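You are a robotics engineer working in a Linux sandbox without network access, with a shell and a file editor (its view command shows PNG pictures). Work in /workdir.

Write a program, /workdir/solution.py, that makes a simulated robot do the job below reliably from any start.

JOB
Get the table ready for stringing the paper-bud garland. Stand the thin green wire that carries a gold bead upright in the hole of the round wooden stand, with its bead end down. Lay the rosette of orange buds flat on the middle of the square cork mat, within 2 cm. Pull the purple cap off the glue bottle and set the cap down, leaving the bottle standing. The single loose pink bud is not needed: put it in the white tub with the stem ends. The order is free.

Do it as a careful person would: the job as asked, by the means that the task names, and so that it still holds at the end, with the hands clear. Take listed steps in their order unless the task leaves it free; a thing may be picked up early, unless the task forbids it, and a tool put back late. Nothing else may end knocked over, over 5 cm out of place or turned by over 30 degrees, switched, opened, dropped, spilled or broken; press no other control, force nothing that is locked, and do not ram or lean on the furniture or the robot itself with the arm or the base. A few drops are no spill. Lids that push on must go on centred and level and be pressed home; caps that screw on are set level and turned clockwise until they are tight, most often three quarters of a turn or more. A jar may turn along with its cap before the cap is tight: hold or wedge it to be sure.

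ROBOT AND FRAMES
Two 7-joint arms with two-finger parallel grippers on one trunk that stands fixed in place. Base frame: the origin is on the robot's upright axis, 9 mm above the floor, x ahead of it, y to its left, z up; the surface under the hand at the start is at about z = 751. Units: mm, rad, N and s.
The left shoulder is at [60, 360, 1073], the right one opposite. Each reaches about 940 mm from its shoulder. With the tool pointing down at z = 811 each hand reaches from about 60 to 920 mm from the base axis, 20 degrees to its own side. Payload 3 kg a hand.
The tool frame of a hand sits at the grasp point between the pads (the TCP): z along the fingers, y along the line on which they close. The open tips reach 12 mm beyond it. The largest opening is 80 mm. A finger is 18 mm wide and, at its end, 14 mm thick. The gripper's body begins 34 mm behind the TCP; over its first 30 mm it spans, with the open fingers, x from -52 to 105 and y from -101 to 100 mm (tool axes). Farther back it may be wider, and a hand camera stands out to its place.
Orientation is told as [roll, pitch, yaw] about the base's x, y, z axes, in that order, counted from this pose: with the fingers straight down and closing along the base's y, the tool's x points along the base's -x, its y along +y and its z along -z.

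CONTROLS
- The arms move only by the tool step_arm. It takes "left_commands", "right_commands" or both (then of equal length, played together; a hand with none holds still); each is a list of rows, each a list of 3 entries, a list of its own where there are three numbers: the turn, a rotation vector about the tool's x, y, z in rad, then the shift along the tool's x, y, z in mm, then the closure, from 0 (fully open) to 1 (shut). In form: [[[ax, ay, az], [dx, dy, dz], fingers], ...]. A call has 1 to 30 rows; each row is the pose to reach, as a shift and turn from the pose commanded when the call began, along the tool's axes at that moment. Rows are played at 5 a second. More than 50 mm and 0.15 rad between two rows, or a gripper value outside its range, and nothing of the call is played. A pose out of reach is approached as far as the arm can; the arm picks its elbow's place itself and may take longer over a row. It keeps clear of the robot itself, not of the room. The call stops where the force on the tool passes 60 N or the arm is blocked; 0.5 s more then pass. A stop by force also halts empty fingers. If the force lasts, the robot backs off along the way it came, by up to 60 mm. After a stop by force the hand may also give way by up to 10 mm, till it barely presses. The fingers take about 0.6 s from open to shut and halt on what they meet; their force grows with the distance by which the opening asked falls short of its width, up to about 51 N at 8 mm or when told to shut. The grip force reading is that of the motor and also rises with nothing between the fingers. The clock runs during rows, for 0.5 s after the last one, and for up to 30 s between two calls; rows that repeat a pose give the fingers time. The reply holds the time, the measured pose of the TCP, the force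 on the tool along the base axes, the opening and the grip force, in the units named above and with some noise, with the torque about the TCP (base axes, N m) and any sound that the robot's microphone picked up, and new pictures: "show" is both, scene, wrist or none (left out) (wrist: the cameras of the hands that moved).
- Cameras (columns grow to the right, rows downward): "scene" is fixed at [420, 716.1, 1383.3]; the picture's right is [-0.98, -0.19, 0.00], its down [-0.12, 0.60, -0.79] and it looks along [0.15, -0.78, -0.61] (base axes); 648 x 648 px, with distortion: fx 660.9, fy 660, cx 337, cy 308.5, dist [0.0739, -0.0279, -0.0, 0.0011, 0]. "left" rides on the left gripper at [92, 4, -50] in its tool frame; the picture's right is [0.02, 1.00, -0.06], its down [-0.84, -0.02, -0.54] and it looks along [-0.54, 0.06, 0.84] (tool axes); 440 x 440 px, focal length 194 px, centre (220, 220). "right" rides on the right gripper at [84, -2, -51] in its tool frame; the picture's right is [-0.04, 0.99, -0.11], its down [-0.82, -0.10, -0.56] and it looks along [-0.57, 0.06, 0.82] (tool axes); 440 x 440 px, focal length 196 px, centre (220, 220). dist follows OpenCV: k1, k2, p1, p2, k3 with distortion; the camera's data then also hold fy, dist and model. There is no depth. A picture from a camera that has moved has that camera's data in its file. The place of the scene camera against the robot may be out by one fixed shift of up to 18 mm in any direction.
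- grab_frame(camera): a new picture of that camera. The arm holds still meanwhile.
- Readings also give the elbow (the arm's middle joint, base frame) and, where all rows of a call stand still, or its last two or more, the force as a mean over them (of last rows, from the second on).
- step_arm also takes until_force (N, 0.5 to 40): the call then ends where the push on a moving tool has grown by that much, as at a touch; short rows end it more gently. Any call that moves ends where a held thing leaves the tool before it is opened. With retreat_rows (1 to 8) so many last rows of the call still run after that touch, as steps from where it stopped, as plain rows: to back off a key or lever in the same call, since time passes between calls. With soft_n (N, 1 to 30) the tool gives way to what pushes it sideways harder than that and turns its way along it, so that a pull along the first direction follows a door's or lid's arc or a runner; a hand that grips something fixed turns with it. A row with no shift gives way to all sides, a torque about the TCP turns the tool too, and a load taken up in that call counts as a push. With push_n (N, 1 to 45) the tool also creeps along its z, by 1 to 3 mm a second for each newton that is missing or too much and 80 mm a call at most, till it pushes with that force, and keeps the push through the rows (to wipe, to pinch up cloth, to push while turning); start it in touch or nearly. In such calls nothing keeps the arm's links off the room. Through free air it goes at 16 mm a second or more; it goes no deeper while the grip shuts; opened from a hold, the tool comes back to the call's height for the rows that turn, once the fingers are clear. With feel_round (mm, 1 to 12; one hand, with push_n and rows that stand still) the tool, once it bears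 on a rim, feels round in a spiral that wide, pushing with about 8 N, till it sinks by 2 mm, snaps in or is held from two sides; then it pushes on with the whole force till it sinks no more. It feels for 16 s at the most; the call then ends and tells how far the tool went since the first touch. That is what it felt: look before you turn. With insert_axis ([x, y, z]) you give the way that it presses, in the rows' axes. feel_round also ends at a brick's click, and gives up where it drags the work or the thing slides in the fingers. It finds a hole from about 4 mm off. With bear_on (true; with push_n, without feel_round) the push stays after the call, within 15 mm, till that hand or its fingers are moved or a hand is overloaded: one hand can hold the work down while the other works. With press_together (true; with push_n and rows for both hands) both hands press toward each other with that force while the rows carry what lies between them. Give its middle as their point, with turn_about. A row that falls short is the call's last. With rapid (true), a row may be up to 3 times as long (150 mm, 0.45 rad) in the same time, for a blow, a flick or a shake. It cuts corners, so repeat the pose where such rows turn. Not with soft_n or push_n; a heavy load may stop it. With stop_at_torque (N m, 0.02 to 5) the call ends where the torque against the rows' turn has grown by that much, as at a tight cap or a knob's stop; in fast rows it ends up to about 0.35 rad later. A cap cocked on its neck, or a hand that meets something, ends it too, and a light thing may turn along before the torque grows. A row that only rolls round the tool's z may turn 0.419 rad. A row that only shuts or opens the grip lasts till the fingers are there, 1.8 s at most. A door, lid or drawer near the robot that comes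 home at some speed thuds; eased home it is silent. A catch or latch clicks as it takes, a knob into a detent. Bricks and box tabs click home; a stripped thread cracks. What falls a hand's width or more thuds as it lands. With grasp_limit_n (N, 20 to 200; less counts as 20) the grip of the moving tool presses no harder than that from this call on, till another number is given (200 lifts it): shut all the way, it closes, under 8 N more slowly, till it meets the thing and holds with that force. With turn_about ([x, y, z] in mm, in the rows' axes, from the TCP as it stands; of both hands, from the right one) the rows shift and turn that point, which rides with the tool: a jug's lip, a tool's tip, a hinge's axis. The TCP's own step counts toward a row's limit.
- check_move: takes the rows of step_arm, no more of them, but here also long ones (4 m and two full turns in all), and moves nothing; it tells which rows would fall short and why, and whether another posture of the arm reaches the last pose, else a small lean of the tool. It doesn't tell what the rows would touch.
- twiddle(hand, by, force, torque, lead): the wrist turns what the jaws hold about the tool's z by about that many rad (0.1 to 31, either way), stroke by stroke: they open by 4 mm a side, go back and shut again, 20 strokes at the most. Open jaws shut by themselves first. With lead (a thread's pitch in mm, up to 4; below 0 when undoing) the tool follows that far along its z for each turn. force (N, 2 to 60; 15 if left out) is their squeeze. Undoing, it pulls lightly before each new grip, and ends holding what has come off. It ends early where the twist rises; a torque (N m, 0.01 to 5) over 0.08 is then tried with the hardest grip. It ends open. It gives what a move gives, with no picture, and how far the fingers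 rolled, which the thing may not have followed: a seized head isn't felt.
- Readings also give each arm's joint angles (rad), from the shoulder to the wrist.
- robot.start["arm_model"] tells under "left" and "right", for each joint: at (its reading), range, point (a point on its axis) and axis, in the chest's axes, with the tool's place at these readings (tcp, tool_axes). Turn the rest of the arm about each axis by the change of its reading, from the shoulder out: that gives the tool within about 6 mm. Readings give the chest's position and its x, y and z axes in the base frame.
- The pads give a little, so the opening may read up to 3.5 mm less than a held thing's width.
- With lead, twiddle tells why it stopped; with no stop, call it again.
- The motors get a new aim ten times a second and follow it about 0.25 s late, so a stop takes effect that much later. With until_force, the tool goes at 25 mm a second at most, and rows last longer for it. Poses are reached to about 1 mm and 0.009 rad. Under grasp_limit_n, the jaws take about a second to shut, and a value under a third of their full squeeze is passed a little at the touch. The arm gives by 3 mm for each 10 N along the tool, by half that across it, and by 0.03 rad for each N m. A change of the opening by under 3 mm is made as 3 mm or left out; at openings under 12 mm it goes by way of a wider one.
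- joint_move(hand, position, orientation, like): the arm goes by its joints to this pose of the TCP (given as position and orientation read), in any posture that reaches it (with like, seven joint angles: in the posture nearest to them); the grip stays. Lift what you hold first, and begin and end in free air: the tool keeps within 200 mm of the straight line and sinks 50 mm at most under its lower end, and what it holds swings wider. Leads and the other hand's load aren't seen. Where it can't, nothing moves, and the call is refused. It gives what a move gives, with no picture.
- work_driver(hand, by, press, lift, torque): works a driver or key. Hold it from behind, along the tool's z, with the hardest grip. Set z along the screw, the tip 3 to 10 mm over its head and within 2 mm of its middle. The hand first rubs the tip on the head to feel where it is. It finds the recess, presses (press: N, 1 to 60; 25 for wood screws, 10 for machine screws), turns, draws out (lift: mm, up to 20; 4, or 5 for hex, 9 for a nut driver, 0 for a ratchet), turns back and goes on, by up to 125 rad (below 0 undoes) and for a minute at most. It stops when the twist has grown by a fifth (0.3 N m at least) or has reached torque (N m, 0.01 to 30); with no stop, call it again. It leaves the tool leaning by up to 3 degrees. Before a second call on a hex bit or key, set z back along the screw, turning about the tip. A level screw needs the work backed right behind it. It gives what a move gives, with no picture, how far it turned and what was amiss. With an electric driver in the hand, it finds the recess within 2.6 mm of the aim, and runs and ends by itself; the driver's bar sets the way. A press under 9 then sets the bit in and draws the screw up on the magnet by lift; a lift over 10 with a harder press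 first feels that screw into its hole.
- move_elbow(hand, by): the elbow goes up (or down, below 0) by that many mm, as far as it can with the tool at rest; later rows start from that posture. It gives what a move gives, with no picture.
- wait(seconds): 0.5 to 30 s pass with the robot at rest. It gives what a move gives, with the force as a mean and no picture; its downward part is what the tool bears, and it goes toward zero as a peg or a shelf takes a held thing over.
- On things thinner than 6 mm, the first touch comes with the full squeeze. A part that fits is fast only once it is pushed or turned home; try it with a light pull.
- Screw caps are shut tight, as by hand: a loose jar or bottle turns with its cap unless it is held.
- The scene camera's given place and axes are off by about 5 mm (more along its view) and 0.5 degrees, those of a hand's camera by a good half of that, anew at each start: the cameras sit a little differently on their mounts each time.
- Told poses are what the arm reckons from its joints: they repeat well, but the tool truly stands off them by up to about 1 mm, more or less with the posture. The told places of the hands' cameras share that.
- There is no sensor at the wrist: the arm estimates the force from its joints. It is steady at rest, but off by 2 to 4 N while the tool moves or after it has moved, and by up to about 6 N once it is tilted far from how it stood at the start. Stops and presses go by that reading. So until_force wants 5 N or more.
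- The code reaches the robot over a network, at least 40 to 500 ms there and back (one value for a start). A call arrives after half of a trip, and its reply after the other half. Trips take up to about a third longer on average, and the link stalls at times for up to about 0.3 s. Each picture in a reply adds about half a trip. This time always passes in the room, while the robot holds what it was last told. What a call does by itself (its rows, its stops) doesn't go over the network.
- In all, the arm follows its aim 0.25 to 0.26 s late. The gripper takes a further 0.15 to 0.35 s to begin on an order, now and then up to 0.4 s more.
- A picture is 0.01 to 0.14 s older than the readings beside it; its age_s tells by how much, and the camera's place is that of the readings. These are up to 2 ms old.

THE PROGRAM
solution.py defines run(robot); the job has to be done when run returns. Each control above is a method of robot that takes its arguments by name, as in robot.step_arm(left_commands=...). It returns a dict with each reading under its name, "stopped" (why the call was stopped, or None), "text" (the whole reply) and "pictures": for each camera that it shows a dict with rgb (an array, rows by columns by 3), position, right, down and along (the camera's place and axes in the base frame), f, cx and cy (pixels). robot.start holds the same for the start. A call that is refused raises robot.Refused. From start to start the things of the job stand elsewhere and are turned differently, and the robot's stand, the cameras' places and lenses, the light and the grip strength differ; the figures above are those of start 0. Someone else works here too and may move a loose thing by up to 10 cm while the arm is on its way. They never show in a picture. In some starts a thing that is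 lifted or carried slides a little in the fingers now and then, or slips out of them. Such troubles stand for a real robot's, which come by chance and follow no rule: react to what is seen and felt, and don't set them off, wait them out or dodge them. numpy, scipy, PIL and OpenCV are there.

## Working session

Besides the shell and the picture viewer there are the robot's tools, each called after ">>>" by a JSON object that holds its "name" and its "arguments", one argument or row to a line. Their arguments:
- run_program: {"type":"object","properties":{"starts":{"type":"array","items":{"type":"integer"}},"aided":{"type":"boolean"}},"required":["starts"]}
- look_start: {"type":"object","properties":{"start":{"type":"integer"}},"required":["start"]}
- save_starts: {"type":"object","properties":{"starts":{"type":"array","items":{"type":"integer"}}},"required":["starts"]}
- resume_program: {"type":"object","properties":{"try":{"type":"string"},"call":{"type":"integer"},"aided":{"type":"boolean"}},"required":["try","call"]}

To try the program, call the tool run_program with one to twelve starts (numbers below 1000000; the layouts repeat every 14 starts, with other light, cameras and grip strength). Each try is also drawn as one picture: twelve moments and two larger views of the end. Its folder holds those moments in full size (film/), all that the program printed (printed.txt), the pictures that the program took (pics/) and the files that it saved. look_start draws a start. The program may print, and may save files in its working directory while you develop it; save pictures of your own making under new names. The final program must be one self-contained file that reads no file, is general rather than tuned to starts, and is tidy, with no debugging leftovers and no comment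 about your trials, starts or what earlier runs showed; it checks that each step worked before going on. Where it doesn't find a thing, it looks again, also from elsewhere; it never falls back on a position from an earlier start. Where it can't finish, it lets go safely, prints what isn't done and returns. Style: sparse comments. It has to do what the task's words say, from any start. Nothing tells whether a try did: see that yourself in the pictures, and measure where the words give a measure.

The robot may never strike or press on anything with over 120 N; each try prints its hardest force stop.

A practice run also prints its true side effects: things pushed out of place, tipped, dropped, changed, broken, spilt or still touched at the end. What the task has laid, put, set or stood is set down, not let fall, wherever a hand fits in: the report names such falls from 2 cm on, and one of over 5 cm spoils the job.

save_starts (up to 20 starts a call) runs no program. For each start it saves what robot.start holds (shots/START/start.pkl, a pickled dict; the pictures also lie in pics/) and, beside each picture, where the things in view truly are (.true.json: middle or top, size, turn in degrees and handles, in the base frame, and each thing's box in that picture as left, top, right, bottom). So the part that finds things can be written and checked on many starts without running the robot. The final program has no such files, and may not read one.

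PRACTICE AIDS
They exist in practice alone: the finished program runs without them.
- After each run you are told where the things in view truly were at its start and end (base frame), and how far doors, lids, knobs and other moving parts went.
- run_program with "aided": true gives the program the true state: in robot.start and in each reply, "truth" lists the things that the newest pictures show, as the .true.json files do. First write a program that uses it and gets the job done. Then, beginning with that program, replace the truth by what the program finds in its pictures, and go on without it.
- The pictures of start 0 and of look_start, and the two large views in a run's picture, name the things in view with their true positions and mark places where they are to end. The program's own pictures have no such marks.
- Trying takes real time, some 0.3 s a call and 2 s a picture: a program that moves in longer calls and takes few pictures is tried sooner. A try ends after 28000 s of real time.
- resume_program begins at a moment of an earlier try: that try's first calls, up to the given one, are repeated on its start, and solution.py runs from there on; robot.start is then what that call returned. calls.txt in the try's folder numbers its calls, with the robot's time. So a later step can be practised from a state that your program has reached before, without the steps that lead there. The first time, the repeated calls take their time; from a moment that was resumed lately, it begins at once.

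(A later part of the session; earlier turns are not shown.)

```bash
cd /workdir && cat dev/src/a_base.py dev/src/e_plan.py
```

```text
"""Gets the table ready for stringing the paper-bud garland.

Units are mm, N and degrees (joint angles: rad); places are in the base frame unless said otherwise.
"""
from collections import Counter
from contextlib import suppress
from dataclasses import dataclass, field, replace
from itertools import product

import cv2
import numpy as np
from scipy import ndimage
from scipy.optimize import least_squares
from scipy.spatial import cKDTree, distance_matrix
from scipy.spatial.transform import Rotation

UP = np.array([0., 0., 1.])
FINGERS_DOWN = np.diag([-1., 1., -1.])
ROUGH_TABLE_HEIGHT = 755.
MOUNT_SPREAD = np.array([3, 3, 3, .005, .005, .005])

# Nominal shapes; a profile lists (radius, height).
MAT_SIDE, MAT_TOP = 100, 6
STAND_RADIUS, STAND_TOP = 35, 28
TUB_SIZE, TUB_TOP, TUB_FLOOR = (102, 145), 32, 3
ROSETTE_RADIUS, ROSETTE_TOP = 26.5, 8
BUD_RADIUS = 3.5
WIRE_LENGTH, WIRE_WIDTH, WIRE_STUB, WIRE_SLOPE = 140, 1.33, 26, .046
BEAD_RADIUS, BEAD_LENGTH = 6, 9
BOTTLE_RADIUS, BOTTLE_TOP = 19.5, 128
BODY_PROFILE = ((17, 0), (19.5, 4), (19.5, 72), (17, 81), (11, 88))
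COLLAR_PROFILE = ((10.5, 89), (10.5, 99), (6.5, 103))
CAP_PROFILE = ((6, 104), (4.2, 128))
CAP_LENGTH, CAP_RADIUS = 24, 5.5


class Trouble(Exception):
    """A step did not work out."""


class Refusal(Trouble):
    """The robot would not make a move."""


class Touch(Trouble):
    """A hand met something."""


class Slip(Trouble):
    """A held thing seems to have left the fingers."""


def norm(v):
    return np.linalg.norm(v, axis=-1)


def unit(v):
    return v / np.maximum(norm(v), 1e-9)[..., None]


def ramp(x, low, high):
    return np.clip((x - low) / (high - low), 0, 1)


def turn(axis, degrees):
    return Rotation.from_euler(axis, degrees, degrees=True).as_matrix()


def heading(degrees):
    a = np.radians(degrees)
    return np.stack([np.cos(a), np.sin(a)], -1)


def bearing(v):
    return np.degrees(np.arctan2(v[..., 1], v[..., 0]))


def at(xy, z):
    xy = np.asarray(xy, float)[..., :2]
    return np.concatenate([xy, np.broadcast_to(z, xy.shape[:-1])[..., None]], -1)


def circles(radii, count=32):
    return np.multiply.outer(np.atleast_1d(radii), heading(np.arange(count) * 360 / count))


def square(half, count):
    return np.stack(np.meshgrid(*[np.linspace(-half, half, count)] * 2), -1).reshape(-1, 2)


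def lathe(profile):
    return np.vstack([at(circles(radius)[0], height) for radius, height in profile])


def slab(size, height, corner=0.):
    corners = np.array([[1, 1], [1, -1], [-1, 1], [-1, -1]]) * (np.array(size) / 2 - corner)
    return at((corners[:, None] + circles(corner, 16)).reshape(-1, 2), height)


def disc(radius):
    size = 2 * int(round(radius)) + 1
    return cv2.getStructuringElement(cv2.MORPH_ELLIPSE, (size, size))


def blobs(mask, least=1):
    """The (column, row) pixels of each connected patch."""
    count, labels, stats, _ = cv2.connectedComponentsWithStats(mask.astype(np.uint8))
    for k in range(1, count):
        x, y, w, h, area = stats[k]
        if area >= least:
            yield np.argwhere(labels[y:y + h, x:x + w] == k)[:, ::-1] + [x, y]


def sample(image, pixels):
    """Interpolated values at (column, row) places, zero outside the image."""
    pixels = np.asarray(pixels, np.float32)
    flat = pixels.reshape(-1, 2)
    padded = np.pad(flat, ((0, -len(flat) % 256), (0, 0))).reshape(-1, 256, 2)
    values = cv2.remap(image.astype(np.float32, copy=False), padded, None, cv2.INTER_LINEAR)
    return values.reshape(-1, *image.shape[2:])[:len(flat)].reshape(*pixels.shape[:-1], *image.shape[2:])


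class Grid:
    """Square cells over all the ground that the arms can get to."""

    def __init__(self, step):
        self.step, self.corner = step, np.array([60., -800.])
        self.xy = self.corner + step * np.stack(np.meshgrid(np.arange(1160 // step), np.arange(1700 // step)), -1)

    def cells(self, xy):
        return (xy[..., :2] - self.corner) / self.step

    def read(self, image, xy, *layer):
        cells = np.rint(self.cells(xy)).astype(int).clip(0, np.array(self.xy.shape[1::-1]) - 1)
        return image[(*layer, cells[..., 1], cells[..., 0])]


GRID = Grid(4)


# ---------------------------------------------------------------- what is in the way

LEVELS = np.array([0, 7, 14, 24, 36, 70, 110, 160, 220, 290])
SCRAP_HEIGHT, CLUTTER_HEIGHT, TALL = 4, 27, 36
SLIM = ('bud', 'wire', 'cap')


def footprint(thing, margin):
    points = KINDS[thing.kind].outline @ turn('z', thing.yaw)[:2, :2].T + thing.xy
    points = (points[:, None] + circles(margin, 12)).reshape(-1, 2)
    return cv2.convexHull(np.rint(GRID.cells(points)).astype(np.int32))


class Ground:
    """The clutter besides the known things. Where a picture shows the cloth, the air in front of it is empty."""

    def __init__(self, views, table, things):
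        self.empty = np.array([np.max([view.read(view.blue, at(GRID.xy, table + level)) for view in views], 0) > .5
                               for level in LEVELS])
        cloth = max(blobs(cv2.erode(self.empty[0].astype(np.uint8), disc(1))), key=len, default=None)
        if cloth is None:
            raise Trouble('the table is not to be seen')
        top = cv2.fillConvexPoly(np.zeros(GRID.xy.shape[:2], np.uint8), cv2.convexHull(cloth.astype(np.int32)), 1)
        self.inset = cv2.distanceTransform(top, cv2.DIST_L2, 5) * GRID.step
        patches = ndimage.label(~self.empty[0])[0]
        self.empty |= np.isin(patches, patches[top == 0]) & (self.inset < 45) & (norm(GRID.xy) < 600)
        heights = np.where(self.empty.any(0), LEVELS[self.empty.argmax(0)], CLUTTER_HEIGHT)
        self.heights = heights.clip(0, CLUTTER_HEIGHT).astype(np.uint8)
        for thing in things:
            if thing.kind not in SLIM:
                cv2.fillConvexPoly(self.heights, footprint(thing, 14), 0)
        bulky = cv2.morphologyEx(self.heights, cv2.MORPH_OPEN, disc(5))
        for thing in things:
            cv2.fillConvexPoly(self.heights, footprint(thing, 14), 0)
        self.heights = np.maximum(self.heights, bulky)
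        half_width = cv2.distanceTransform(np.sign(self.heights), cv2.DIST_L2, 5) * GRID.step
        for columns, rows in map(np.transpose, blobs(self.heights > 0)):
            points = at(GRID.xy[rows, columns], table)
            pale = sum(view.read(view.pale - .75 * view.solid, points).sum() for view in views) > 0
            if np.median(self.heights[rows, columns]) <= 14 or pale and half_width[rows, columns].max() < 19:
                self.heights[rows, columns] = SCRAP_HEIGHT


class Obstacles:
    """A height map of the clutter and of some of the known things."""

    def __init__(self, ground, table, things, clutter_height=CLUTTER_HEIGHT):
        self.table, self.empty = table, ground.empty
        heights = ground.heights.clip(0, clutter_height)
        for thing in sorted(things, key=lambda thing: KINDS[thing.kind].height):
            kind = KINDS[thing.kind]
            cv2.fillConvexPoly(heights, footprint(thing, kind.margin), int(kind.height + thing.base))
        self.room = cv2.distanceTransform((heights == 0).astype(np.uint8), cv2.DIST_L2, 5) * GRID.step
        self.room = np.minimum(self.room, ground.inset - 30)
        self.near = cv2.dilate(heights, disc(2)).astype(float)
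        self.wide = cv2.dilate(heights, disc(7)).astype(float)

    def body_hazard(self, points):
        """A cost for each set of points; infinite where they would strike something."""
        z = points[..., 2] - self.table
        level = np.searchsorted(LEVELS, z).clip(0, len(LEVELS) - 1)
        unseen = (z > TALL) & (z < LEVELS[-1]) & ~GRID.read(self.empty, points, level)
        cost = 60 * (z < GRID.read(self.wide, points) + 12).mean(-1) + 6 * unseen.mean(-1)
        return np.where((z < GRID.read(self.near, points) + 4).any(-1), np.inf, cost)

    def tip_hazard(self, points):
        """The same for fingers and what they hold, which may come down to the table and close to low things."""
        z = points[..., 2] - self.table
        near, wide = GRID.read(self.near, points), GRID.read(self.wide, points)
        scraping = (near > 0) & (z < near)
        cost = 10 * scraping.any(-1) + 100 * scraping.mean(-1) + 6 * ((wide > 0) & (z < wide)).mean(-1)
        return np.where((scraping & (near > TALL)).any(-1) | (z < -8).any(-1), np.inf, cost)

    def hand_hazard(self, poses, tips):
        return self.body_hazard(poses.place(HAND_POINTS)) + self.tip_hazard(poses.place(tips))

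    def highest(self, start, end, radius):
        """The height of what lies along a straight way of that half width."""
        way = np.linspace(start, end, int(norm(end - start) / 6) + 2)
        return GRID.read(self.near, way[:, None, None] + circles((0, radius / 2, radius), 16)).max()


@dataclass
class Leg:
    """One arm's part in each of a number of options: the poses to go through, first to last."""
    arm: Arm
    routes: list
    obstacles: Obstacles
    opening: float
    least_bend: float = .8

    def rate(self, poses):
        """The cost and the postures for each of these routes."""
        chain, (count, length) = self.arm.chain, poses.position.shape[:2]
        index = np.repeat(np.arange(count), len(SEEDS))
        joints, reached = chain.inverse(poses[index, -1], np.tile(SEEDS, (count, 1)))
        cost, postures = np.where(reached, 0., np.inf), np.repeat(joints[:, None], length, 1)
        for k in reversed(range(length)):
            live = np.flatnonzero(np.isfinite(cost))
            if not len(live):
                break
            later = postures[live, min(k + 1, length - 1)]
            joints, reached = chain.inverse(poses[index[live], k], later, 22)
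            postures[live, k] = joints
            jump = abs(joints - later).max(1)
            reached &= joints[:, 3] > self.least_bend
            cost[live] += np.where(reached & (jump < 1.2), chain.strain(joints) / length + 8 * jump ** 2, np.inf)
            links = chain.link_points(joints)
            cost[live] += self.obstacles.body_hazard(links)
            body = np.concatenate([links[:, ::5], poses[index[live], k].raised(40).place(HAND_POINTS[::3])], 1)
            room = self.arm.parked_neighbour.query(body, distance_upper_bound=120)[0].min(1)
            cost[live] += np.where(room > 35, 20 * ramp(room, 120, 35), np.inf)
        cost += .7 * abs(postures[:, 0] - self.arm.joints).sum(1)
        cost += 60 * ramp(chain.room(postures).min((1, 2)), .14, .03)
        best = cost.reshape(count, -1).argmin(1) + np.arange(count) * len(SEEDS)
        return cost[best], postures[best]


@dataclass
class Plan:
    cost: float
    option: int
    legs: tuple
    postures: list

    @property
    def arm(self):
        return self.legs[0].arm

    @property
    def start(self):
        return self.postures[0][0]

    @property
    def route(self):
        return self.legs[0].routes[self.option]


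def choose(costs, *legs):
    """The cheapest option that all the arms can go through, or None."""
    costs = np.array(costs, float)
    if not len(costs):
        return None
    poses = [stack(leg.routes) for leg in legs]
    for leg, pose in zip(legs, poses):
        costs += leg.obstacles.hand_hazard(pose, finger_points(leg.opening)).sum(1)
        for missed in leg.arm.missed:
            alike = ramp((pose.axes * missed.axes).sum((2, 3)), 2, 3)
            costs += 40 * (alike * ramp(norm(pose.position - missed.position), 100, 0)).max(1)
        for back, reach in ((0, 941), (207, 815)):
            costs[(norm(pose.backed(back).position - leg.arm.chain.shoulder) > reach).any(1)] = np.inf
    order = [k for k in np.argsort(costs) if np.isfinite(costs[k])][:240]
    best = None
    for first in range(0, len(order), 20):
        batch = order[first:first + 20]
        if best and best.cost < costs[batch[0]] + 12:
            break
        rated = [leg.rate(pose[batch]) for leg, pose in zip(legs, poses)]
        totals = costs[batch] + sum(cost for cost, _ in rated)
        k = totals.argmin()
        if totals[k] < (best.cost if best else np.inf):
            best = Plan(totals[k], batch[k], legs, [postures[k] for _, postures in rated])
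    return best


def cheapest(plans):
    return min(filter(None, plans), key=lambda plan: plan.cost, default=None)


def thinned(chain, stops, slack):
    """As few of the postures as keep the tool that near to its way."""
    def strays(part):
        ways = (chain.forward(filled(postures, .015))[0].position for postures in (part, [part[0], part[-1]]))
        offsets = distance_matrix(*ways)
        return max(offsets.min(0).max(), offsets.min(1).max()) > slack

    kept = [0]
    while (first := kept[-1]) < len(stops) - 1:
        lasts = range(len(stops) - 1, first + 1, -1)
        kept.append(next((last for last in lasts if not strays(stops[first:last + 1])), first + 1))
    return [stops[k] for k in kept]


def way_round(arm, goal, obstacles, tips, other, floor):
    """The postures of a clear way to the goal, as low as may be but not under the floor's height, or None.

    The tool turns as it would if the joints went straight to their goals, which keeps them off their limits.
    Straight over both ends the air is taken to be free.
    """
    def clear(stops):
        joints = filled(stops, .025)
        path = chain.forward(joints)[0]
        astray = [norm((path.position - end.position)[:, :2]) + 100 * norm(end.rotation_to(path)) for end in ends]
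        checked = np.minimum(*astray) > 12
        if not checked.any():
            return True
        body = np.concatenate([path[checked].place(HAND_POINTS), chain.link_points(joints[checked])], 1)
        ahead = path[checked].place(tips)
        return (np.isfinite(obstacles.body_hazard(body)).all() and (obstacles.tip_hazard(ahead) < 10).all()
                and ahead[..., 2].min() > min(obstacles.table + 10, ends.place(tips)[..., 2].min())
                and neighbour.query(body[:, ::3], distance_upper_bound=20)[0].min() > 20)

    chain, neighbour = arm.chain, cKDTree(other.outline())
    direct = np.linspace(arm.joints, goal, 12)
    swept = chain.forward(direct)[0]
    ends = swept[[0, -1]]
    for places in (np.linspace(*ends.position, len(direct)), swept.position):
        raised = direct
        for height in obstacles.table + floor + np.array([0, 30, 60, 90, 120, 160, 220, 300]):
            higher, reached = chain.inverse(Pose(at(places, places[:, 2].clip(height)), swept.axes), raised, 10)
            raised = np.where(reached[:, None], higher, raised)
            if clear(stops := [direct[0], *raised, goal]):
                fewer = (thinned(chain, stops, slack) for slack in (8 + floor / 14, 7))
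                return next(filter(clear, fewer), stops)[1:]
    return None
```

```bash
cd /workdir && cat dev/src/f_scene.py && sed -n 1,360p dev/src/g_job.py
```

```text
# ---------------------------------------------------------------- keeping track of the table

# Where the left hand looks from: x, y, height over the table, yaw, lean. The right hand mirrors it.
NEAR, FAR = (520, 190, 270, 0, -20), (720, 170, 350, 0, -5)
OUTWARD, INWARD = (600, 210, 250, 70, -15), (600, 180, 250, -85, -10)
CLOSE_IN, OUTER, FAR_INWARD = (400, 170, 230, 0, -20), (560, 400, 260, 0, -10), (740, 170, 340, -50, -5)
PARKED = (390, 500, 320, 0, 0)


class Scene:
    """The height of the table and the places of the things, as the hands' cameras show them."""

    def __init__(self, link, arms):
        self.link, self.arms = link, arms
        self.table, self.felt = ROUGH_TABLE_HEIGHT, False
        self.mounts = {arm.side: np.zeros(6) for arm in arms}
        self.marks, self.things, self.ground = [], {}, None
        self.seen, self.placed = set(), set()
        self.sought = ['mat', 'tub', 'stand', 'bottle', 'rosette', 'bud', 'wire']

    def station(self, arm, x, y, height, yaw, lean):
        return tool((x, y * arm.outward, self.table + height), yaw * arm.outward, lean)

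    def look(self, arm):
        picture = self.link.robot.grab_frame(camera=arm.side)['pictures'][arm.side]
        return View(picture, arm.side, self.mounts[arm.side])

    def go_both(self, station):
        goals = {arm: self.station(arm, *station) for arm in self.arms}
        count = max(len(arm.line(goal, 45)) for arm, goal in goals.items())
        rows = {arm: arm.line(goal, 45, count) for arm, goal in goals.items()}
        stopped = self.link.play({arm: r + r[-1:] for arm, r in rows.items()})
        if stopped:
            raise Trouble(f'the hands {stopped}')

    def survey(self, stations):
        """Looks over the whole table with both hands and leaves them parked."""
        views = []
        for station in stations:
            self.go_both(station)
            views += [self.look(arm) for arm in self.arms]
        self.go_both(PARKED)
        if not self.marks:
            self.marks = [(s.kind, s.view, s.view.project(at(s.xy, self.table + KINDS[kind].middle)))
                          for kind in self.sought if KINDS[kind].middle
                          for s in self.sightings(kind, views) if s.score > .75]
            self.calibrate()
            for view in views:
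                view.remount(self.mounts[view.side])
        self.seen = {kind for kind in self.sought if self.locate(kind, views)}
        self.ground = Ground(views, self.table, [self.things[kind] for kind in self.seen])

    def calibrate(self):
        """Finds how the cameras sit on their brackets and the height of the table, from the things seen by both."""
        kinds = sorted({kind for kind, _, _ in self.marks})
        places = [np.median([view.on_plane(pixel, self.table + KINDS[k].middle)
                             for k, view, pixel in self.marks if k == kind], 0) for kind in kinds]

        def misfit(guess):
            mounts, table = dict(zip(self.mounts, guess[:12].reshape(2, 6) * MOUNT_SPREAD)), guess[12]
            places = dict(zip(kinds, guess[13:].reshape(-1, 2)))
            for view in {view for _, view, _ in self.marks}:
                view.remount(mounts[view.side])
            errors = [view.project(at(places[kind], table + KINDS[kind].middle)) - pixel
                      for kind, view, pixel in self.marks]
            return np.r_[np.ravel(errors) / .4, guess[:12], (table - self.table) / (.2 if self.felt else 30)]

        best = least_squares(misfit, np.r_[np.zeros(12), self.table, np.ravel(places)], loss='soft_l1', f_scale=1.5).x
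        self.mounts = dict(zip(self.mounts, best[:12].reshape(2, 6) * MOUNT_SPREAD))
        if not self.felt:
            self.table = best[12]

    def note_touch(self, height):
        if not self.felt or abs(height - self.table) < 3:
            first, self.table, self.felt = not self.felt, height, True
            if first:
                self.calibrate()

    def sightings(self, kind, views, within=np.inf):
        """The sightings, one from each picture, of the place that the pictures support best."""
        centre = self.things[kind].xy if kind in self.things else np.zeros(2)
        found = [replace(s, view=view) for view in views for s in KINDS[kind].finder(view, self.table, self.things)
                 if s.score > .3 and norm(s.xy - centre) < within]
        found.sort(key=lambda s: s.score)
        groups = [list({s.view: s for s in found if s.agrees(lead)}.values()) for lead in found if lead.score > .45]
        return max(groups, key=lambda group: sum(s.score ** 3 for s in group), default=[])

    def is_at(self, kind, xy):
        return kind in self.things and norm(self.things[kind].xy - xy) < 25

    def locate(self, kind, views, within=np.inf):
        group = self.sightings(kind, views, within)
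        strayed = group and kind in self.placed and not self.is_at(kind, group[0].xy)
        if not group or len(views) > 1 and sum(s.score for s in group) < (1.5 if strayed else .75):
            return None
        weights = [s.score ** 3 / s.view.pixel_size(at(s.xy, self.table)) ** 2 for s in group]
        best = group[np.argmax(weights)]
        self.things[kind] = replace(best, xy=np.average([s.xy for s in group], 0, weights))
        return self.things[kind]

    def check(self, kind, arm):
        """Finds the thing anew from where the hand is, and notices if the bottle has been moved."""
        view = self.look(arm)
        if kind != 'bottle' and 'bottle' in self.things:
            for bottle in self.sightings('bottle', [view], 150):
                if bottle.score > .6 and norm(bottle.xy - self.things['bottle'].xy) > 12:
                    self.things['bottle'] = bottle
        return self.locate(kind, [view], 150)

    def obstacles(self, *ignored, wire_up=False):
        things = [thing for thing in self.things.values() if thing.kind not in ignored]
        if 'wire' in self.placed or wire_up and 'stand' in self.things:
            things.append(replace(self.things['stand'], kind='standing wire'))
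        return Obstacles(self.ground, self.table, things, SCRAP_HEIGHT if 'clutter' in ignored else CLUTTER_HEIGHT)

    def free_spots(self, obstacles, radius, step=5):
        """Places on the cloth with that much room round them, and a cost for being cramped or hard to reach."""
        room = obstacles.room[::step, ::step]
        spots, room = GRID.xy[::step, ::step][room > radius], room[room > radius]
        reach = np.minimum(*(norm(spots - arm.chain.shoulder[:2]) for arm in self.arms))
        return spots, 16 * ramp(room, radius + 40, radius) + 50 * (ramp(reach, 420, 300) + ramp(reach, 700, 830))


# ---------------------------------------------------------------- the job

HOVER, CARRY, FINGERTIP = 150, 62, 12
MOST_ROUNDS, MOST_TRIES, SLIP_WEIGHT = 40, 5, .4
ASKEW = (0, -25, 25, 180, 155, 205)
GENTLE_GRIP, FIRM_GRIP, FULL_GRIP = 20, 30, 200
LEAST_SQUEEZE, MOST_SQUEEZE = 4.5, 8.5
# The wire is held by its bead; in the tool's axes these are the bead's place and the way to the tip.
WIRE_LEAN, MOST_WIRE_TILT, THREAD_DEPTH, THREAD_REACH = 25, 10, 13, 944
PROBES = np.vstack([(0, 0), *circles(1.2, 6), *circles(2.4, 12)])
THREAD_LEAN = 90 + np.degrees(WIRE_SLOPE) - WIRE_LEAN
BEAD_SEAT, WIRE_WAY = np.array([3., 0., 8.3]), turn('y', -THREAD_LEAN)[:, 2]
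WIRE_RUN = np.linspace(WIRE_STUB, WIRE_STUB - WIRE_LENGTH, 15)
# Taken with the opposite lean, its long end points ahead like a cane.
CANE_LEAN, CANE_SEAT = 42, np.array([-4.5, 0., 8.])
CANE_POINTS = CANE_SEAT + np.outer(WIRE_RUN, turn('y', -WIRE_LEAN - CANE_LEAN) @ WIRE_WAY)
CANE_TOUCH = CANE_POINTS[-3:-1].mean(0)
STROKE, MOST_STROKES = 32, 5
COLLAR_HOLD, BODY_HOLD, CAP_HOLD, PULL, PULL_OPENING = 90, 62, 121.5, 32, 36
# A fallen cap is taken aslant, with its middle at this place in the tool, and stood up by leaning the other way.
CAP_SEAT, CAP_TAKING_LEAN, CAP_STANDING_LEAN = np.array([-.5, 0., 11.2]), 30, 52
SLANTS = {'wire': (BEAD_RADIUS, WIRE_LEAN, BEAD_SEAT), 'cane': (BEAD_RADIUS, -CANE_LEAN, CANE_SEAT),
          'cap': (CAP_RADIUS, CAP_TAKING_LEAN, CAP_SEAT)}


@dataclass
class Grasp:
    """How a thing is taken: the opening before, the gap that shows it is held, and its extent in the hand."""
    opening: float
    gaps: tuple
    points: np.ndarray


GRASPS = {
    'bud': Grasp(30, (1.5, 12), box((-28, 28), (-5, 5), (5, 12))),
    'rosette': Grasp(76, (36, 58), box((-27, 27), (-27, 27), (4, 12))),
    'cap': Grasp(27, (5, 27), box((-14, 14), (-7, 7), (0, 19))),
    'wire': Grasp(32, (8, 15), BEAD_SEAT + np.outer(WIRE_RUN, WIRE_WAY)),
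    'bottle': Grasp(56, (16, 24), np.zeros((0, 3))),
}


@dataclass
class Load:
    """What a hand holds, and where it can be set down if things go wrong."""
    kind: str
    points: np.ndarray
    refuge: Pose
    joints: np.ndarray


def tracked(pose, before, after):
    """The pose, shifted and turned as the thing's estimate was."""
    period = 360 if before.lying and after.lying else KINDS[before.kind].symmetry
    angle = (after.yaw - before.yaw + period / 2) % period - period / 2 if period else 0.
    return pose.turned(turn('z', angle), at(before.xy, 0.)).moved(at(after.xy - before.xy, after.base - before.base))


def seated(point, yaw, lean, seat):
    """The pose in which that place of the tool is at the point."""
    pose = tool(point, yaw, lean)
    return pose.moved(-pose.axes @ seat)


def upright(point, yaw):
    """The pose, leaning toward the yaw, in which the held wire stands with its tip on that point."""
    return seated(point + WIRE_STUB * UP, yaw + 180, -THREAD_LEAN, BEAD_SEAT)


class Job:
    def __init__(self, robot):
        self.link = Link(robot)
        self.arms = [Arm(self.link, side) for side in ('left', 'right')]
        self.scene = Scene(self.link, self.arms)
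        self.things, self.placed = self.scene.things, self.scene.placed
        self.failures = Counter()
        self.blocked_grasps, self.squeeze = [], LEAST_SQUEEZE
        self.bottle_home = self.stand_home = None
        self.cap_off = self.wire_seen_up = False

    @property
    def table(self):
        return self.scene.table

    def other(self, arm):
        return self.arms[1 - self.arms.index(arm)]

    # Getting about

    def travel(self, arm, joints, floor):
        if not arm.load and abs(arm.gap - arm.opening) > 4:
            arm.open(arm.opening)
        tips = finger_points(arm.gap)
        if arm.load:
            tips = np.vstack([tips, arm.load.points])
        for _ in range(3):
            stops = way_round(arm, joints, self.scene.obstacles(), tips, self.other(arm), floor)
            if not stops:
                break
            for stop in stops:
                arm.swing(stop)
                if not arm.stands_like(stop):
                    break
            else:
                return
        arm.missed.append(arm.chain.forward(joints[None])[0][0])
        raise Trouble(f'there is no clear way for the {arm.side} hand')

    def park(self, arm):
        if arm.load:
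            self.let_go(arm)
        goal = self.scene.station(arm, *PARKED)
        joints = arm.chain.solve(goal, HOME_JOINTS)
        if norm(arm.pose.position - goal.position) > 40 or not arm.stands_like(joints):
            arm.opening = 80.
            try:
                self.travel(arm, joints, HOVER + 50)
            except Trouble:
                arm.rise(goal.position[2])
                if self.other(arm).load or arm.pose.position[2] < self.table + 240:
                    raise
                arm.swing(joints)

    def survey(self, *stations):
        if self.scene.ground:
            for arm in self.arms:
                self.park(arm)
        self.scene.survey(stations or (NEAR, FAR))
        for arm in self.arms:
            arm.parked_neighbour = cKDTree(self.other(arm).outline())

    def need(self, *kinds):
        for stations in ((OUTWARD, FAR, INWARD, NEAR), (CLOSE_IN, OUTER, FAR_INWARD, FAR, NEAR)):
            if not self.scene.seen.issuperset(kinds):
                self.survey(*stations)
        for kind in kinds:
            if kind not in self.scene.seen:
                raise Trouble(f'the {kind} is not to be seen')

    def confirm(self, kind, arm):
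        """Looks at the thing from where the hand is, and if need be from higher up."""
        thing = self.scene.check(kind, arm)
        if not thing:
            arm.rise(max(self.table + HOVER + 50, arm.pose.position[2] + 15))
            thing = self.scene.check(kind, arm)
        if not thing:
            self.scene.seen.discard(kind)
            raise Trouble(f'the {kind} is not where it was')
        return thing

    def approach(self, kind, make_plan, looks, floor=HOVER + 20):
        """Goes through the first poses of a plan, looking at the thing; plans anew if it has been moved.

        Returns the plan and its route, corrected by what was seen last.
        """
        for _ in range(4):
            plan = make_plan()
            if not plan:
                raise Trouble(f'the {kind} is out of reach')
            arm, before, bottle = plan.arm, self.things[kind], self.things.get('bottle')
            self.park(self.other(arm))
            if not arm.load:
                arm.opening = plan.legs[0].opening
            self.travel(arm, plan.start, floor)
            route = plan.route
            for k in range(looks):
                arm.move(route[k])
                after = self.confirm(kind, arm)
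                route = [tracked(pose, before, after) for pose in plan.route]
                if (norm(after.xy - before.xy) > 12 or norm(route[0].rotation_to(plan.route[0])) > .25
                        or kind != 'bottle' and self.things.get('bottle') is not bottle):
                    if k:
                        arm.move(plan.route[0])
                    break
            else:
                if norm(arm.pose.position - route[looks - 1].position) > 16:
                    arm.move(route[looks - 1])
                return plan, route
        raise Trouble(f'the {kind} does not stay put')

    def touch_down(self, arm, pose, above, below):
        """Goes down to the pose by feel. Returns how far over it the hand met something, or None."""
        arm.move(pose.raised(above), 15)
        height = None
        while arm.feel(UP * (pose.position[2] - below - arm.pose.position[2])):
            earlier, height = height, arm.pose.position[2] - pose.position[2]
            if height < 2.5 or earlier is not None and earlier - height < 1.5:
                return height
        return None

    def withdraw(self, arm):
        back = arm.pose.backed(45)
        arm.move(back if arm.reaches(back) else arm.pose.raised(35), 20)
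        arm.rise(self.table + HOVER)

    def set_down(self, arm, pose, play=(-6, 14)):
        """Lowers the load until it bears, lets go and withdraws."""
        kind = arm.load.kind
        height = self.touch_down(arm, pose, CAP_LENGTH + 4, 8)
        if height is None or not play[0] < height < play[1]:
            raise Trouble(f'the {kind} did not come down where it should')
        if kind in ('bud', 'rosette'):
            with suppress(Slip):
                arm.nudge(1.3 * UP)
        arm.open(min(arm.gap + 18, 80), gently=True)
        self.withdraw(arm)

    # Taking small things from the table

    def taking_plan(self, arm, thing, costs, routes, ignored):
        within = {TUB_FLOOR: 'tub', MAT_TOP: 'mat'}.get(thing.base)
        grasps = stack(routes)[:, -1]
        for blocked in self.blocked_grasps:
            alike = abs(grasps.axes[..., 1] @ blocked.axes[:, 1]) > .95
            costs = costs + 40 * (alike & (norm(grasps.position - blocked.position) < 6))
        obstacles = self.scene.obstacles(thing.kind, within, *ignored)
        return choose(costs, Leg(arm, routes, obstacles, GRASPS[thing.kind].opening))

    def grasp_plan(self, arm, kind, *ignored):
        """The fingers come straight down."""
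        thing = self.things[kind]
        turns = range(0, 360, 45) if kind == 'rosette' or kind == 'cap' and not thing.lying else ASKEW
        costs, routes = [], []
        for angle, shift, hover in product(turns, (0, -7, 7) if thing.lying else (0,), (HOVER, CARRY + 10)):
            pose = tool(at(thing.xy + shift * heading(thing.yaw), self.table + thing.base), thing.yaw + angle)
            routes.append([pose.raised(by) for by in (hover, CARRY, FINGERTIP + 20, FINGERTIP)])
            costs.append(8 * (angle % 45 > 0) + abs(shift) / 2 + 25 * (hover < HOVER))
        return self.taking_plan(arm, thing, costs, routes, ignored)

    def slant_plan(self, arm, kind, *ignored, hold=None):
        """The fingers lean along the lying thing."""
        thing = self.things[kind]
        height, lean, seat = SLANTS[hold or kind]
        point = at(thing.xy, self.table + thing.base)
        grasp = seated(point + height * UP, thing.yaw, lean, seat)
        route = [tool(point + HOVER * UP, thing.yaw), tool(point + CARRY * UP, thing.yaw), grasp.raised(25), grasp]
        return self.taking_plan(arm, thing, [0], [route], ignored)

    def pick(self, kind, arm, planner):
        aslant = planner != self.grasp_plan
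        plan, route = self.approach(kind, lambda: planner(arm, kind), 3 - aslant)
        if aslant:
            self.travel(arm, arm.chain.solve(route[2], plan.postures[0][2]), 0)
        slack = 3 if self.scene.felt else 9
        height = self.touch_down(arm, route[-1], slack + 6, slack + 2)
        if height is None or height > slack + 1.5:
            self.blocked_grasps.append(route[-1])
            raise Trouble(f'the fingers did not get down beside the {kind}')
        if kind != 'wire':
            arm.nudge(.7 * UP)
        if kind == 'rosette':
            if arm.pinch(2 * ROSETTE_RADIUS - self.squeeze):
                self.squeeze = min(self.squeeze + 1, MOST_SQUEEZE)
        else:
            arm.shut(GENTLE_GRIP, 5 if kind == 'wire' else 0)
        low, high = GRASPS[kind].gaps
        if not low < arm.gap < high:
            raise Trouble(f'the fingers did not shut on the {kind}')
        if kind == 'wire':
            arm.shut(FULL_GRIP)
        thing = self.things.pop(kind)
        self.placed.discard(kind)
        arm.load = Load(kind, GRASPS[kind].points, arm.pose, arm.joints)
        arm.move(arm.pose.raised(self.table + CARRY - arm.pose.position[2]), 12)
        if not self.holds(arm):
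            raise Slip(f'the {kind} did not come up with the fingers')
        if not thing.base:
            self.scene.note_touch(self.table + height)
        return thing

    def holds(self, arm):
        """Whether the load is still in the fingers; the gap can't tell that of the soft rosette."""
        kind, pose = arm.load.kind, arm.pose
        if kind == 'rosette':
            view = self.scene.look(arm)
            return view.read(view.green, pose.place(lathe(((9, 8), (12, 8), (15, 8))))).mean() > .1
        low, high = GRASPS[kind].gaps
        return low < arm.gap < high and arm.reading('grasp_force') > 3

    def able_arm(self, kind, *planners):
        """The arm that can best carry out all these plans for the thing; the bottle is moved if it is in the way."""
        def cost(plans):
            return sum(plan.cost for plan in plans) if plans else np.inf

        def best(*ignored):
            choices = ([planner(arm, kind, *ignored) for planner in planners] for arm in self.arms)
            return min(filter(all, choices), key=cost, default=None)

        found = best()
        if cost(found) > 120 and 'bottle' in self.things and cost(unhindered := best('bottle')) < cost(found) - 60:
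            self.move_bottle_aside(unhindered)
            self.survey()
            found = best()
        if not found:
            raise Trouble(f'no hand can bring the {kind} to its place')
        return found[0].arm

    # The bud and the rosette

    def laying_plan(self, arm, target, *ignored):
        height = self.table + FINGERTIP + {'tub': TUB_FLOOR, 'mat': MAT_TOP}[target]
        thing = self.things[target]
        poses = [tool(at(thing.xy, height), thing.yaw + yaw) for yaw in range(0, 360, 30)]
        routes = [[pose.raised(self.table + CARRY - height), pose] for pose in poses]
        return choose([0] * len(routes), Leg(arm, routes, self.scene.obstacles(target, *ignored), 50))

    def transfer(self, kind, target):
        self.need(kind, target)
        arm = self.able_arm(kind, self.grasp_plan, lambda arm, *ignored: self.laying_plan(arm, target, *ignored))
        thing = self.pick(kind, arm, self.grasp_plan)
        _, route = self.approach(target, lambda: self.laying_plan(arm, target), 1, CARRY)
        self.set_down(arm, route[-1])
        self.things[kind] = replace(thing, xy=self.things[target].xy)
        self.confirm(kind, arm)
        self.placed.add(kind)

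    def bud_is_away(self):
        return 'bud' in self.placed and self.things['tub'].covers(self.things['bud'].xy, np.subtract(TUB_SIZE, 10))

    def rosette_is_laid(self):
        return 'rosette' in self.placed and norm(self.things['rosette'].xy - self.things['mat'].xy) < 11

    # Moving the bottle

    def bottle_spots(self):
        """Free places for the bottle, from which it can come back past the standing wire, and their costs."""
        start, obstacles = self.things['bottle'].xy, self.scene.obstacles('bottle', wire_up=True)
        spots, costs = self.scene.free_spots(obstacles, BOTTLE_RADIUS + 22)
        near = norm(spots - start) < 480
        spots, costs = spots[near], costs[near]
        hurdles, flanks = np.array([[obstacles.highest(start, spot, radius) for spot in spots]
                                    for radius in (BOTTLE_RADIUS, 70)])
        costs += norm(spots - start) / 12 + hurdles / 2 + 30 * (flanks > TALL)
        return spots[hurdles <= TALL], costs[hurdles <= TALL]

    def carrying_plan(self, goal):
        start, obstacles = self.things['bottle'].xy, self.scene.obstacles('bottle')
        lift, costs, routes = obstacles.highest(start, goal, BOTTLE_RADIUS) + 8, [], []
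        for yaw, lean in product(range(-180, 180, 30), (0, 20, 40, 60)):
            pose = tool(at(start, 0.), yaw, lean)
            pose = pose.raised(self.table + COLLAR_HOLD - pose.place(finger_points(0))[:, 2].min())
            way = [pose.moved(at(share * (goal - start), lift)) for share in np.linspace(0, 1, 4)]
            routes.append([pose.raised(95), pose.raised(50), pose, *way, way[-1].raised(-lift)])
            costs.append(lean ** 2 / 80)
        return cheapest(choose(costs, Leg(arm, routes, obstacles, GRASPS['bottle'].opening)) for arm in self.arms)

    def carry_bottle(self, goal):
        """Takes the bottle by its collar and carries it upright and unturned, just clear of what lies between."""
        plan, route = self.approach('bottle', lambda: self.carrying_plan(goal), 2, HOVER + 50)
        arm, pose, bottle = plan.arm, route[2], self.things['bottle']
        if self.bottle_home is None:
            self.bottle_home = bottle.xy
        arm.move(pose, 8, until_force=8)
        low, high = GRASPS['bottle'].gaps
        if arm.shut(FIRM_GRIP) > high:
            arm.open(GRASPS['bottle'].opening, gently=True)
            pose = pose.raised(3.5)
            arm.move(pose)
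```

```bash
cd /workdir && sed -n 360,700p dev/src/g_job.py
```

```text
            arm.move(pose)
            arm.shut(FIRM_GRIP)
        if not low < arm.gap < high:
            raise Trouble('the fingers did not shut on the collar of the bottle')
        arm.load = Load('bottle', GRASPS['bottle'].points, pose, arm.joints)
        lift, there = route[3].position[2] - route[2].position[2], pose.moved(at(goal - bottle.xy, 0.))
        arm.move(pose.raised(lift), 6)
        arm.move(there.raised(lift), 9)
        height = self.touch_down(arm, there, min(lift, 20), 6)
        if height is None or height > 14:
            raise Trouble('the bottle did not come down where it should')
        arm.open(GRASPS['bottle'].opening, gently=True)
        self.things['bottle'] = replace(bottle, xy=goal)
        arm.move(there.raised(95), 20)
        if norm(self.confirm('bottle', arm).xy - goal) < 4:
            self.things['bottle'].xy = goal

    def move_bottle_aside(self, plans):
        self.need('bottle')
        points = np.vstack([stack(plan.route).place(HAND_POINTS).reshape(-1, 3) for plan in plans]
                           + [plan.arm.chain.link_points(plan.start[None])[0] for plan in plans])
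        points = points[points[:, 2] < self.table + BOTTLE_TOP + 60]
        spots, costs = self.bottle_spots()
        distances = cKDTree(points[:, :2]).query(spots)[0]
        costs = np.where(distances > 70, costs + 20 * ramp(distances, 130, 70), np.inf)
        totals = {k: costs[k] + plan.cost for k in np.argsort(costs)[:8]
                  if np.isfinite(costs[k]) and (plan := self.carrying_plan(spots[k]))}
        if not totals:
            raise Trouble('there is no room to move the bottle aside')
        self.carry_bottle(spots[min(totals, key=totals.get)])

    def bottle_is_home(self):
        return self.bottle_home is None or norm(self.things['bottle'].xy - self.bottle_home) < 20

    def return_bottle(self):
        self.need('bottle')
        spots, _ = self.scene.free_spots(self.scene.obstacles('bottle'), BOTTLE_RADIUS + 4, 1)
        offsets = norm(spots - self.bottle_home)
        for k in np.argsort(offsets)[:(offsets < 42).sum():12]:
            if self.carrying_plan(spots[k]):
                self.bottle_home = spots[k]
                return self.carry_bottle(spots[k])
        raise Trouble('the place of the bottle is not to be reached')

    # The cap

    def uncapping_plan(self, spots, costs):
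        """One hand holds the bottle from its own side, the other pulls the cap up from across."""
        obstacles, plans = self.scene.obstacles('bottle'), []
        for holder in self.arms:
            options = list(product(range(len(spots)), (-85, -70, -100, -55, -115, -40)))
            holds, pulls = [], []
            for k, yaw in options:
                hold = tool(at(spots[k], self.table + BODY_HOLD), yaw * holder.outward, 85, 180).backed(2)
                pull = tool(at(spots[k], self.table + CAP_HOLD), yaw * holder.outward + 180, 25)
                holds.append([hold.backed(60).raised(110), hold.backed(60), hold])
                pulls.append([pull.backed(40).raised(30), pull, pull.raised(PULL)])
            plans.append(choose([costs[k] + abs(yaw + 85) / 10 for k, yaw in options],
                                Leg(holder, holds, obstacles, 80),
                                Leg(self.other(holder), pulls, obstacles, PULL_OPENING)))
        return cheapest(plans)

    def cap_rest_plan(self, arm, *poses):
        """Where to set the cap down. The poses are for a cap at the origin; the first one sets it down."""
        obstacles, bottle = self.scene.obstacles(), self.things['bottle'].xy
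        spots, costs = self.scene.free_spots(obstacles, 36)
        off_way = cKDTree(np.linspace(bottle, self.bottle_home, 30)).query(spots)[0]
        costs += norm(spots - arm.pose.position[:2]) / 12 + 60 * ramp(off_way, 90, 45)
        for kind in self.things.keys() & {'wire', 'stand'}:
            costs += 40 * ramp(norm(spots - self.things[kind].xy), 190, 120)
        options = list(product(np.argsort(costs)[:60], range(0, 360, 30)))
        legs = []
        for pose in poses:
            ends = [pose.turned(turn('z', yaw), 0.).moved(at(spots[k], self.table)) for k, yaw in options]
            legs.append(Leg(arm, [[end.raised(42), end] for end in ends], obstacles, 30))
        costs = [costs[k] + 5 * norm(arm.pose.rotation_to(end)) for (k, _), (_, end) in zip(options, legs[0].routes)]
        if plan := choose(costs, *legs):
            return plan
        raise Trouble('there is no room to set the cap down')

    def rest_cap(self, arm, plan):
        if not self.holds(arm):
            raise Slip('the cap did not stay in the fingers')
        self.travel(arm, plan.start, CARRY)
        self.set_down(arm, plan.route[-1], (-8, 20))
        self.things['cap'] = Thing('cap', plan.route[-1].position[:2], lying=len(plan.legs) > 1)
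        self.placed.add('cap')

    def cap_is_on(self, arm):
        view = self.scene.look(arm)
        axis = at(self.things['bottle'].xy, self.table) + np.outer(np.arange(112, 122), UP)
        return view.read(view.violet, axis[:, None] + at(circles(1.5, 4)[0], 0.)).mean() > .5

    def cap_is_down(self):
        return 'cap' in self.placed and not self.things['cap'].lying

    def fetch_cap(self):
        """Stands up a cap that has fallen; where there is no room for that, lays it where there is."""
        self.need('cap')
        slant = self.things['cap'].lying and cheapest(self.slant_plan(arm, 'cap') for arm in self.arms)
        if slant and slant.cost < 40:
            arm = slant.arm
            self.pick('cap', arm, self.slant_plan)
            poses = [seated((CAP_LENGTH / 2 + 1) * UP, 0, -CAP_STANDING_LEAN, CAP_SEAT)]
        else:
            arm = self.able_arm('cap', self.grasp_plan)
            cap = self.pick('cap', arm, self.grasp_plan)
            poses = [arm.load.refuge.moved(-at(cap.xy, self.table + cap.base))]
            poses += [seated(CAP_RADIUS * UP, cap.yaw, CAP_TAKING_LEAN, CAP_SEAT)] * cap.lying
        self.rest_cap(arm, self.cap_rest_plan(arm, *poses))

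    def uncap(self):
        if self.cap_off:
            return self.fetch_cap()
        self.need('bottle')

        def in_place():
            return self.uncapping_plan([self.things['bottle'].xy], [0])

        plan = in_place()
        if not plan:
            spots, costs = self.bottle_spots()
            costs += norm(spots - (540, -40)) / 10
            order = np.argsort(costs)[:150]
            plan = self.uncapping_plan(spots[order], costs[order])
            if not plan:
                raise Trouble('there is no room to hold the bottle')
            self.carry_bottle(plan.legs[1].routes[plan.option][1].position[:2])
        plan, route = self.approach('bottle', in_place, 2, HOVER + 50)
        holder, puller = plan.arm, self.other(plan.arm)
        if self.bottle_home is None:
            self.bottle_home = self.things['bottle'].xy
        if self.failures['cap'] and not self.cap_is_on(holder):
            return self.note_cap_off()
        holder.move(route[-1], 10, until_force=10)
        if not 30 < holder.shut(FULL_GRIP) < 44:
            raise Trouble('the fingers did not shut on the bottle')
        across = holder.pose.axes[:2, 1]
        centre = self.things['bottle'].xy
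        self.things['bottle'] = replace(self.things['bottle'],
                                        xy=centre + across * (across @ (holder.pose.position[:2] - centre)))
        rest = self.pull_cap(holder, puller, plan)
        holder.feel(-8 * UP)
        holder.open(gently=True)
        self.withdraw(holder)
        self.park(holder)
        self.rest_cap(puller, rest)

    def note_cap_off(self):
        self.cap_off = True
        self.scene.sought.append('cap')

    def pull_cap(self, holder, puller, plan):
        hover, grip, _ = plan.legs[1].routes[plan.option]
        shift = at(self.things['bottle'].xy - grip.position[:2], 0.)
        puller.opening = PULL_OPENING
        self.travel(puller, plan.postures[1][0], HOVER + 50)
        puller.move(hover.moved(shift))
        puller.move(grip.moved(shift), 8, until_force=10)
        if not 5 < puller.shut(FULL_GRIP) < 15:
            raise Trouble('the fingers did not shut on the cap')
        rest = self.cap_rest_plan(puller, Pose((CAP_HOLD - CAP_PROFILE[0][1]) * UP, grip.axes))
        puller.nudge(PULL * UP, 2)
        if self.cap_is_on(holder):
            raise Trouble('the cap did not come off')
        self.note_cap_off()
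        puller.load = Load('cap', GRASPS['cap'].points, rest.route[-1], rest.start)
        puller.nudge(-48 * unit(at(grip.axes[:, 2], 0.)))
        return rest

    # The wire

    def threading_plan(self, arm, *ignored):
        stand, costs, routes = self.things['stand'], [], []
        radial = bearing(stand.xy - arm.chain.shoulder[:2])
        for swing in range(-120, 121, 8):
            pose = upright(at(stand.xy, self.table + STAND_TOP), radial + swing)
            routes.append([pose.moved(turn('z', radial + swing) @ shift)
                           for shift in ((-50, 20, 50), (-24, 10, 12), (0, 0, 0), (0, 0, -THREAD_DEPTH))])
            costs.append(abs(swing) / 20)

        def plan(penalty, *more):
            obstacles = self.scene.obstacles('stand', *ignored, *more)
            return choose(np.add(costs, penalty), Leg(arm, routes, obstacles, GRASPS['wire'].opening, STRETCHED))

        # The height of clutter is only guessed, and the hand comes down on it by feel.
        return plan(0) or plan(100, 'clutter')

    def overreach(self, xy):
        return min(norm(at(xy, self.table + STAND_TOP) - arm.chain.shoulder) for arm in self.arms) - THREAD_REACH

    def cane_plan(self, arm, kind, *ignored):
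        return self.slant_plan(arm, kind, *ignored, hold='cane')

    def drawing_plan(self, arm, *ignored):
        """The wire's long end reaches aslant behind the stand and pushes it square to its own length."""
        start, costs, routes = self.things['stand'].xy, [], []
        radial, obstacles = bearing(start - arm.chain.shoulder[:2]), self.scene.obstacles('stand', *ignored)
        for side, swing in product((-1, 1), range(16, 49, 4)):
            yaw = radial + side * swing
            push = at(heading(yaw + side * 90), 0.)
            goals = start + np.outer(np.arange(8, STROKE + 1, 2), push[:2])
            goal = next((xy for xy in goals if self.overreach(xy) < -5), goals[-1])
            cost = norm(goal - self.stand_home) + 4 * max(self.overreach(goal), 0)
            cost += 25 * (obstacles.highest(start, goal, STAND_RADIUS - 6) > SCRAP_HEIGHT)
            for dip in (0, 8, 16):
                touch = at(start, self.table + STAND_TOP / 2) - STAND_RADIUS * push
                pose = seated(touch, yaw + 180, dip - CANE_LEAN, CANE_TOUCH)
                beside = pose.moved(-9 * push)
                routes.append([beside.moved(at(-20 * heading(radial), 45.)), beside, pose.moved(at(goal - start, 0.))])
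                costs.append(cost + dip / 3 + obstacles.tip_hazard(stack(routes[-1]).place(CANE_POINTS)).sum())
        return choose(costs, Leg(arm, routes, obstacles, 2 * BEAD_RADIUS, STRETCHED))

    def draw_stand_nearer(self):
        """Slides the stand the little way that it takes to reach its hole, with the wire as a cane."""
        if self.stand_home is None:
            self.stand_home = self.things['stand'].xy
        arm = self.able_arm('wire', self.cane_plan, self.drawing_plan)
        self.pick('wire', arm, self.cane_plan)
        arm.load.points = CANE_POINTS
        for _ in range(MOST_STROKES):
            _, (_, beside, drawn) = self.approach('stand', lambda: self.drawing_plan(arm), 1, CARRY)
            arm.move(beside, 5, until_force=8)
            arm.move(drawn, 3)
            arm.nudge(8 * unit(beside.position - drawn.position))
            arm.move(arm.pose.raised(45), 15)
            if not self.holds(arm):
                raise Slip('the wire has left the fingers')
            if self.overreach(self.confirm('stand', arm).xy) < 1:
                return self.let_go(arm)
        raise Trouble('the stand does not come nearer')

    def stand_wire(self):
        self.need('wire', 'stand')
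        if self.overreach(self.things['stand'].xy) > 3:
            return self.draw_stand_nearer()
        arm = self.able_arm('wire', self.slant_plan, self.threading_plan)
        self.pick('wire', arm, self.slant_plan)
        _, route = self.approach('stand', lambda: self.threading_plan(arm), 1, CARRY)
        self.thread(arm, route[1], route[2])
        arm.nudge(1.3 * UP)
        arm.open(GRASPS['wire'].opening, gently=True)
        arm.move(arm.pose.backed(45), 10)
        self.placed.add('wire')
        for _ in range(2):
            self.wire_seen_up = shows_wire_standing(self.scene.look(arm), self.table, self.things['stand'])
            if self.wire_seen_up:
                return self.withdraw(arm)
            arm.nudge(12 * (arm.pose.axes[:, 1] + UP))
        raise Trouble('the wire does not stand')

    def wire_stands(self):
        return self.wire_seen_up and 'wire' in self.placed - self.scene.seen

    def wire_tip(self, arm, view):
        pose = arm.pose
        found = self.holds(arm) and find_held_wire(view, pose.position + pose.axes @ BEAD_SEAT, pose.axes @ WIRE_WAY)
        if not found or found[1] @ -UP < np.cos(np.radians(MOST_WIRE_TILT)):
            raise Slip('the wire has slipped in the fingers')
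        return found[0]

    def thread(self, arm, beside, pose):
        """Sets the tip over the hole by eye, and probes round that place until it sinks in."""
        for offset in PROBES:
            arm.move(beside, 15)
            view = self.scene.look(arm)
            tip, hole = self.wire_tip(arm, view), find_hole(view, self.table, self.things['stand'])
            if hole is None:
                raise Trouble('the hole is not to be seen')
            self.things['stand'].xy = hole
            arm.settle(arm.pose.moved(at(hole + offset - tip[:2], 0.)))
            arm.feel(UP * (pose.position[2] - THREAD_DEPTH - 4 - arm.pose.position[2]))
            depth = pose.position[2] - arm.pose.position[2]
            if depth > 7:
                self.wire_tip(arm, self.scene.look(arm))
                return
            arm.nudge(max(depth + 10, 6) * UP)
        raise Trouble('the wire does not find the hole')

    # The whole

    def put_back(self, arm):
        load = arm.load
        if load.kind == 'bottle':
            arm.move(load.refuge.raised(max(arm.pose.position[2] - load.refuge.position[2], 8)), 9)
        else:
            arm.move(arm.pose.raised(25), 12)
            self.travel(arm, arm.chain.solve(load.refuge.raised(45), load.joints), CARRY)
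        self.touch_down(arm, load.refuge, 8 if load.kind == 'bottle' else 25, 10)

    def let_go(self, arm, right_here=False):
        """Sets down what the hand still holds, and brings it clear."""
        if arm.load and self.holds(arm):
            if right_here:
                arm.feel(UP * (self.table - arm.pose.position[2]))
            else:
                self.put_back(arm)
        if arm.load or arm.pose.position[2] < self.table + HOVER + 20:
            arm.open(min(arm.gap + 30, 80), gently=True)
            self.withdraw(arm)

    def recover(self):
        self.link.call(self.link.robot.wait, seconds=1)
        for arm in sorted(self.arms, key=lambda arm: (bool(arm.load), -arm.pose.position[2])):
            for right_here in (False, False, True, True):
                with suppress(Trouble):
                    self.let_go(arm, right_here)
                    if self.other(arm).load:
                        self.park(arm)
                    break

    def do(self):
        steps = {
            'bud': ('put the pink bud in the tub', self.bud_is_away, lambda: self.transfer('bud', 'tub')),
            'rosette': ('lay the rosette on the mat', self.rosette_is_laid, lambda: self.transfer('rosette', 'mat')),
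            'cap': ('pull the cap off and set it down', self.cap_is_down, self.uncap),
            'wire': ('stand the wire in its hole', self.wire_stands, self.stand_wire),
            'bottle': ('put the bottle back', self.bottle_is_home, self.return_bottle),
        }
        for _ in range(MOST_ROUNDS):
            kind, name = 'table', 'look over the table'
            try:
                self.survey(*(() if self.scene.ground else (NEAR, OUTWARD, FAR, INWARD)))
                kind = next((kind for kind, (_, done, _) in steps.items()
                             if self.failures[kind] < MOST_TRIES and not done()), None)
                if not kind:
                    break
                name, _, step = steps[kind]
                step()
            except (Trouble, ValueError, cv2.error) as trouble:
                print(f'Could not {name}: {trouble}.')
                self.failures[kind] += SLIP_WEIGHT if isinstance(trouble, Slip) else 1
                self.recover()
                if self.failures['table'] >= MOST_TRIES:
                    break
        undone = [name for name, done, _ in steps.values() if not done()]
        print('Not done: ' + '; '.join(undone) + '.' if undone else 'The table is ready.')


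def run(robot):
    Job(robot).do()
```

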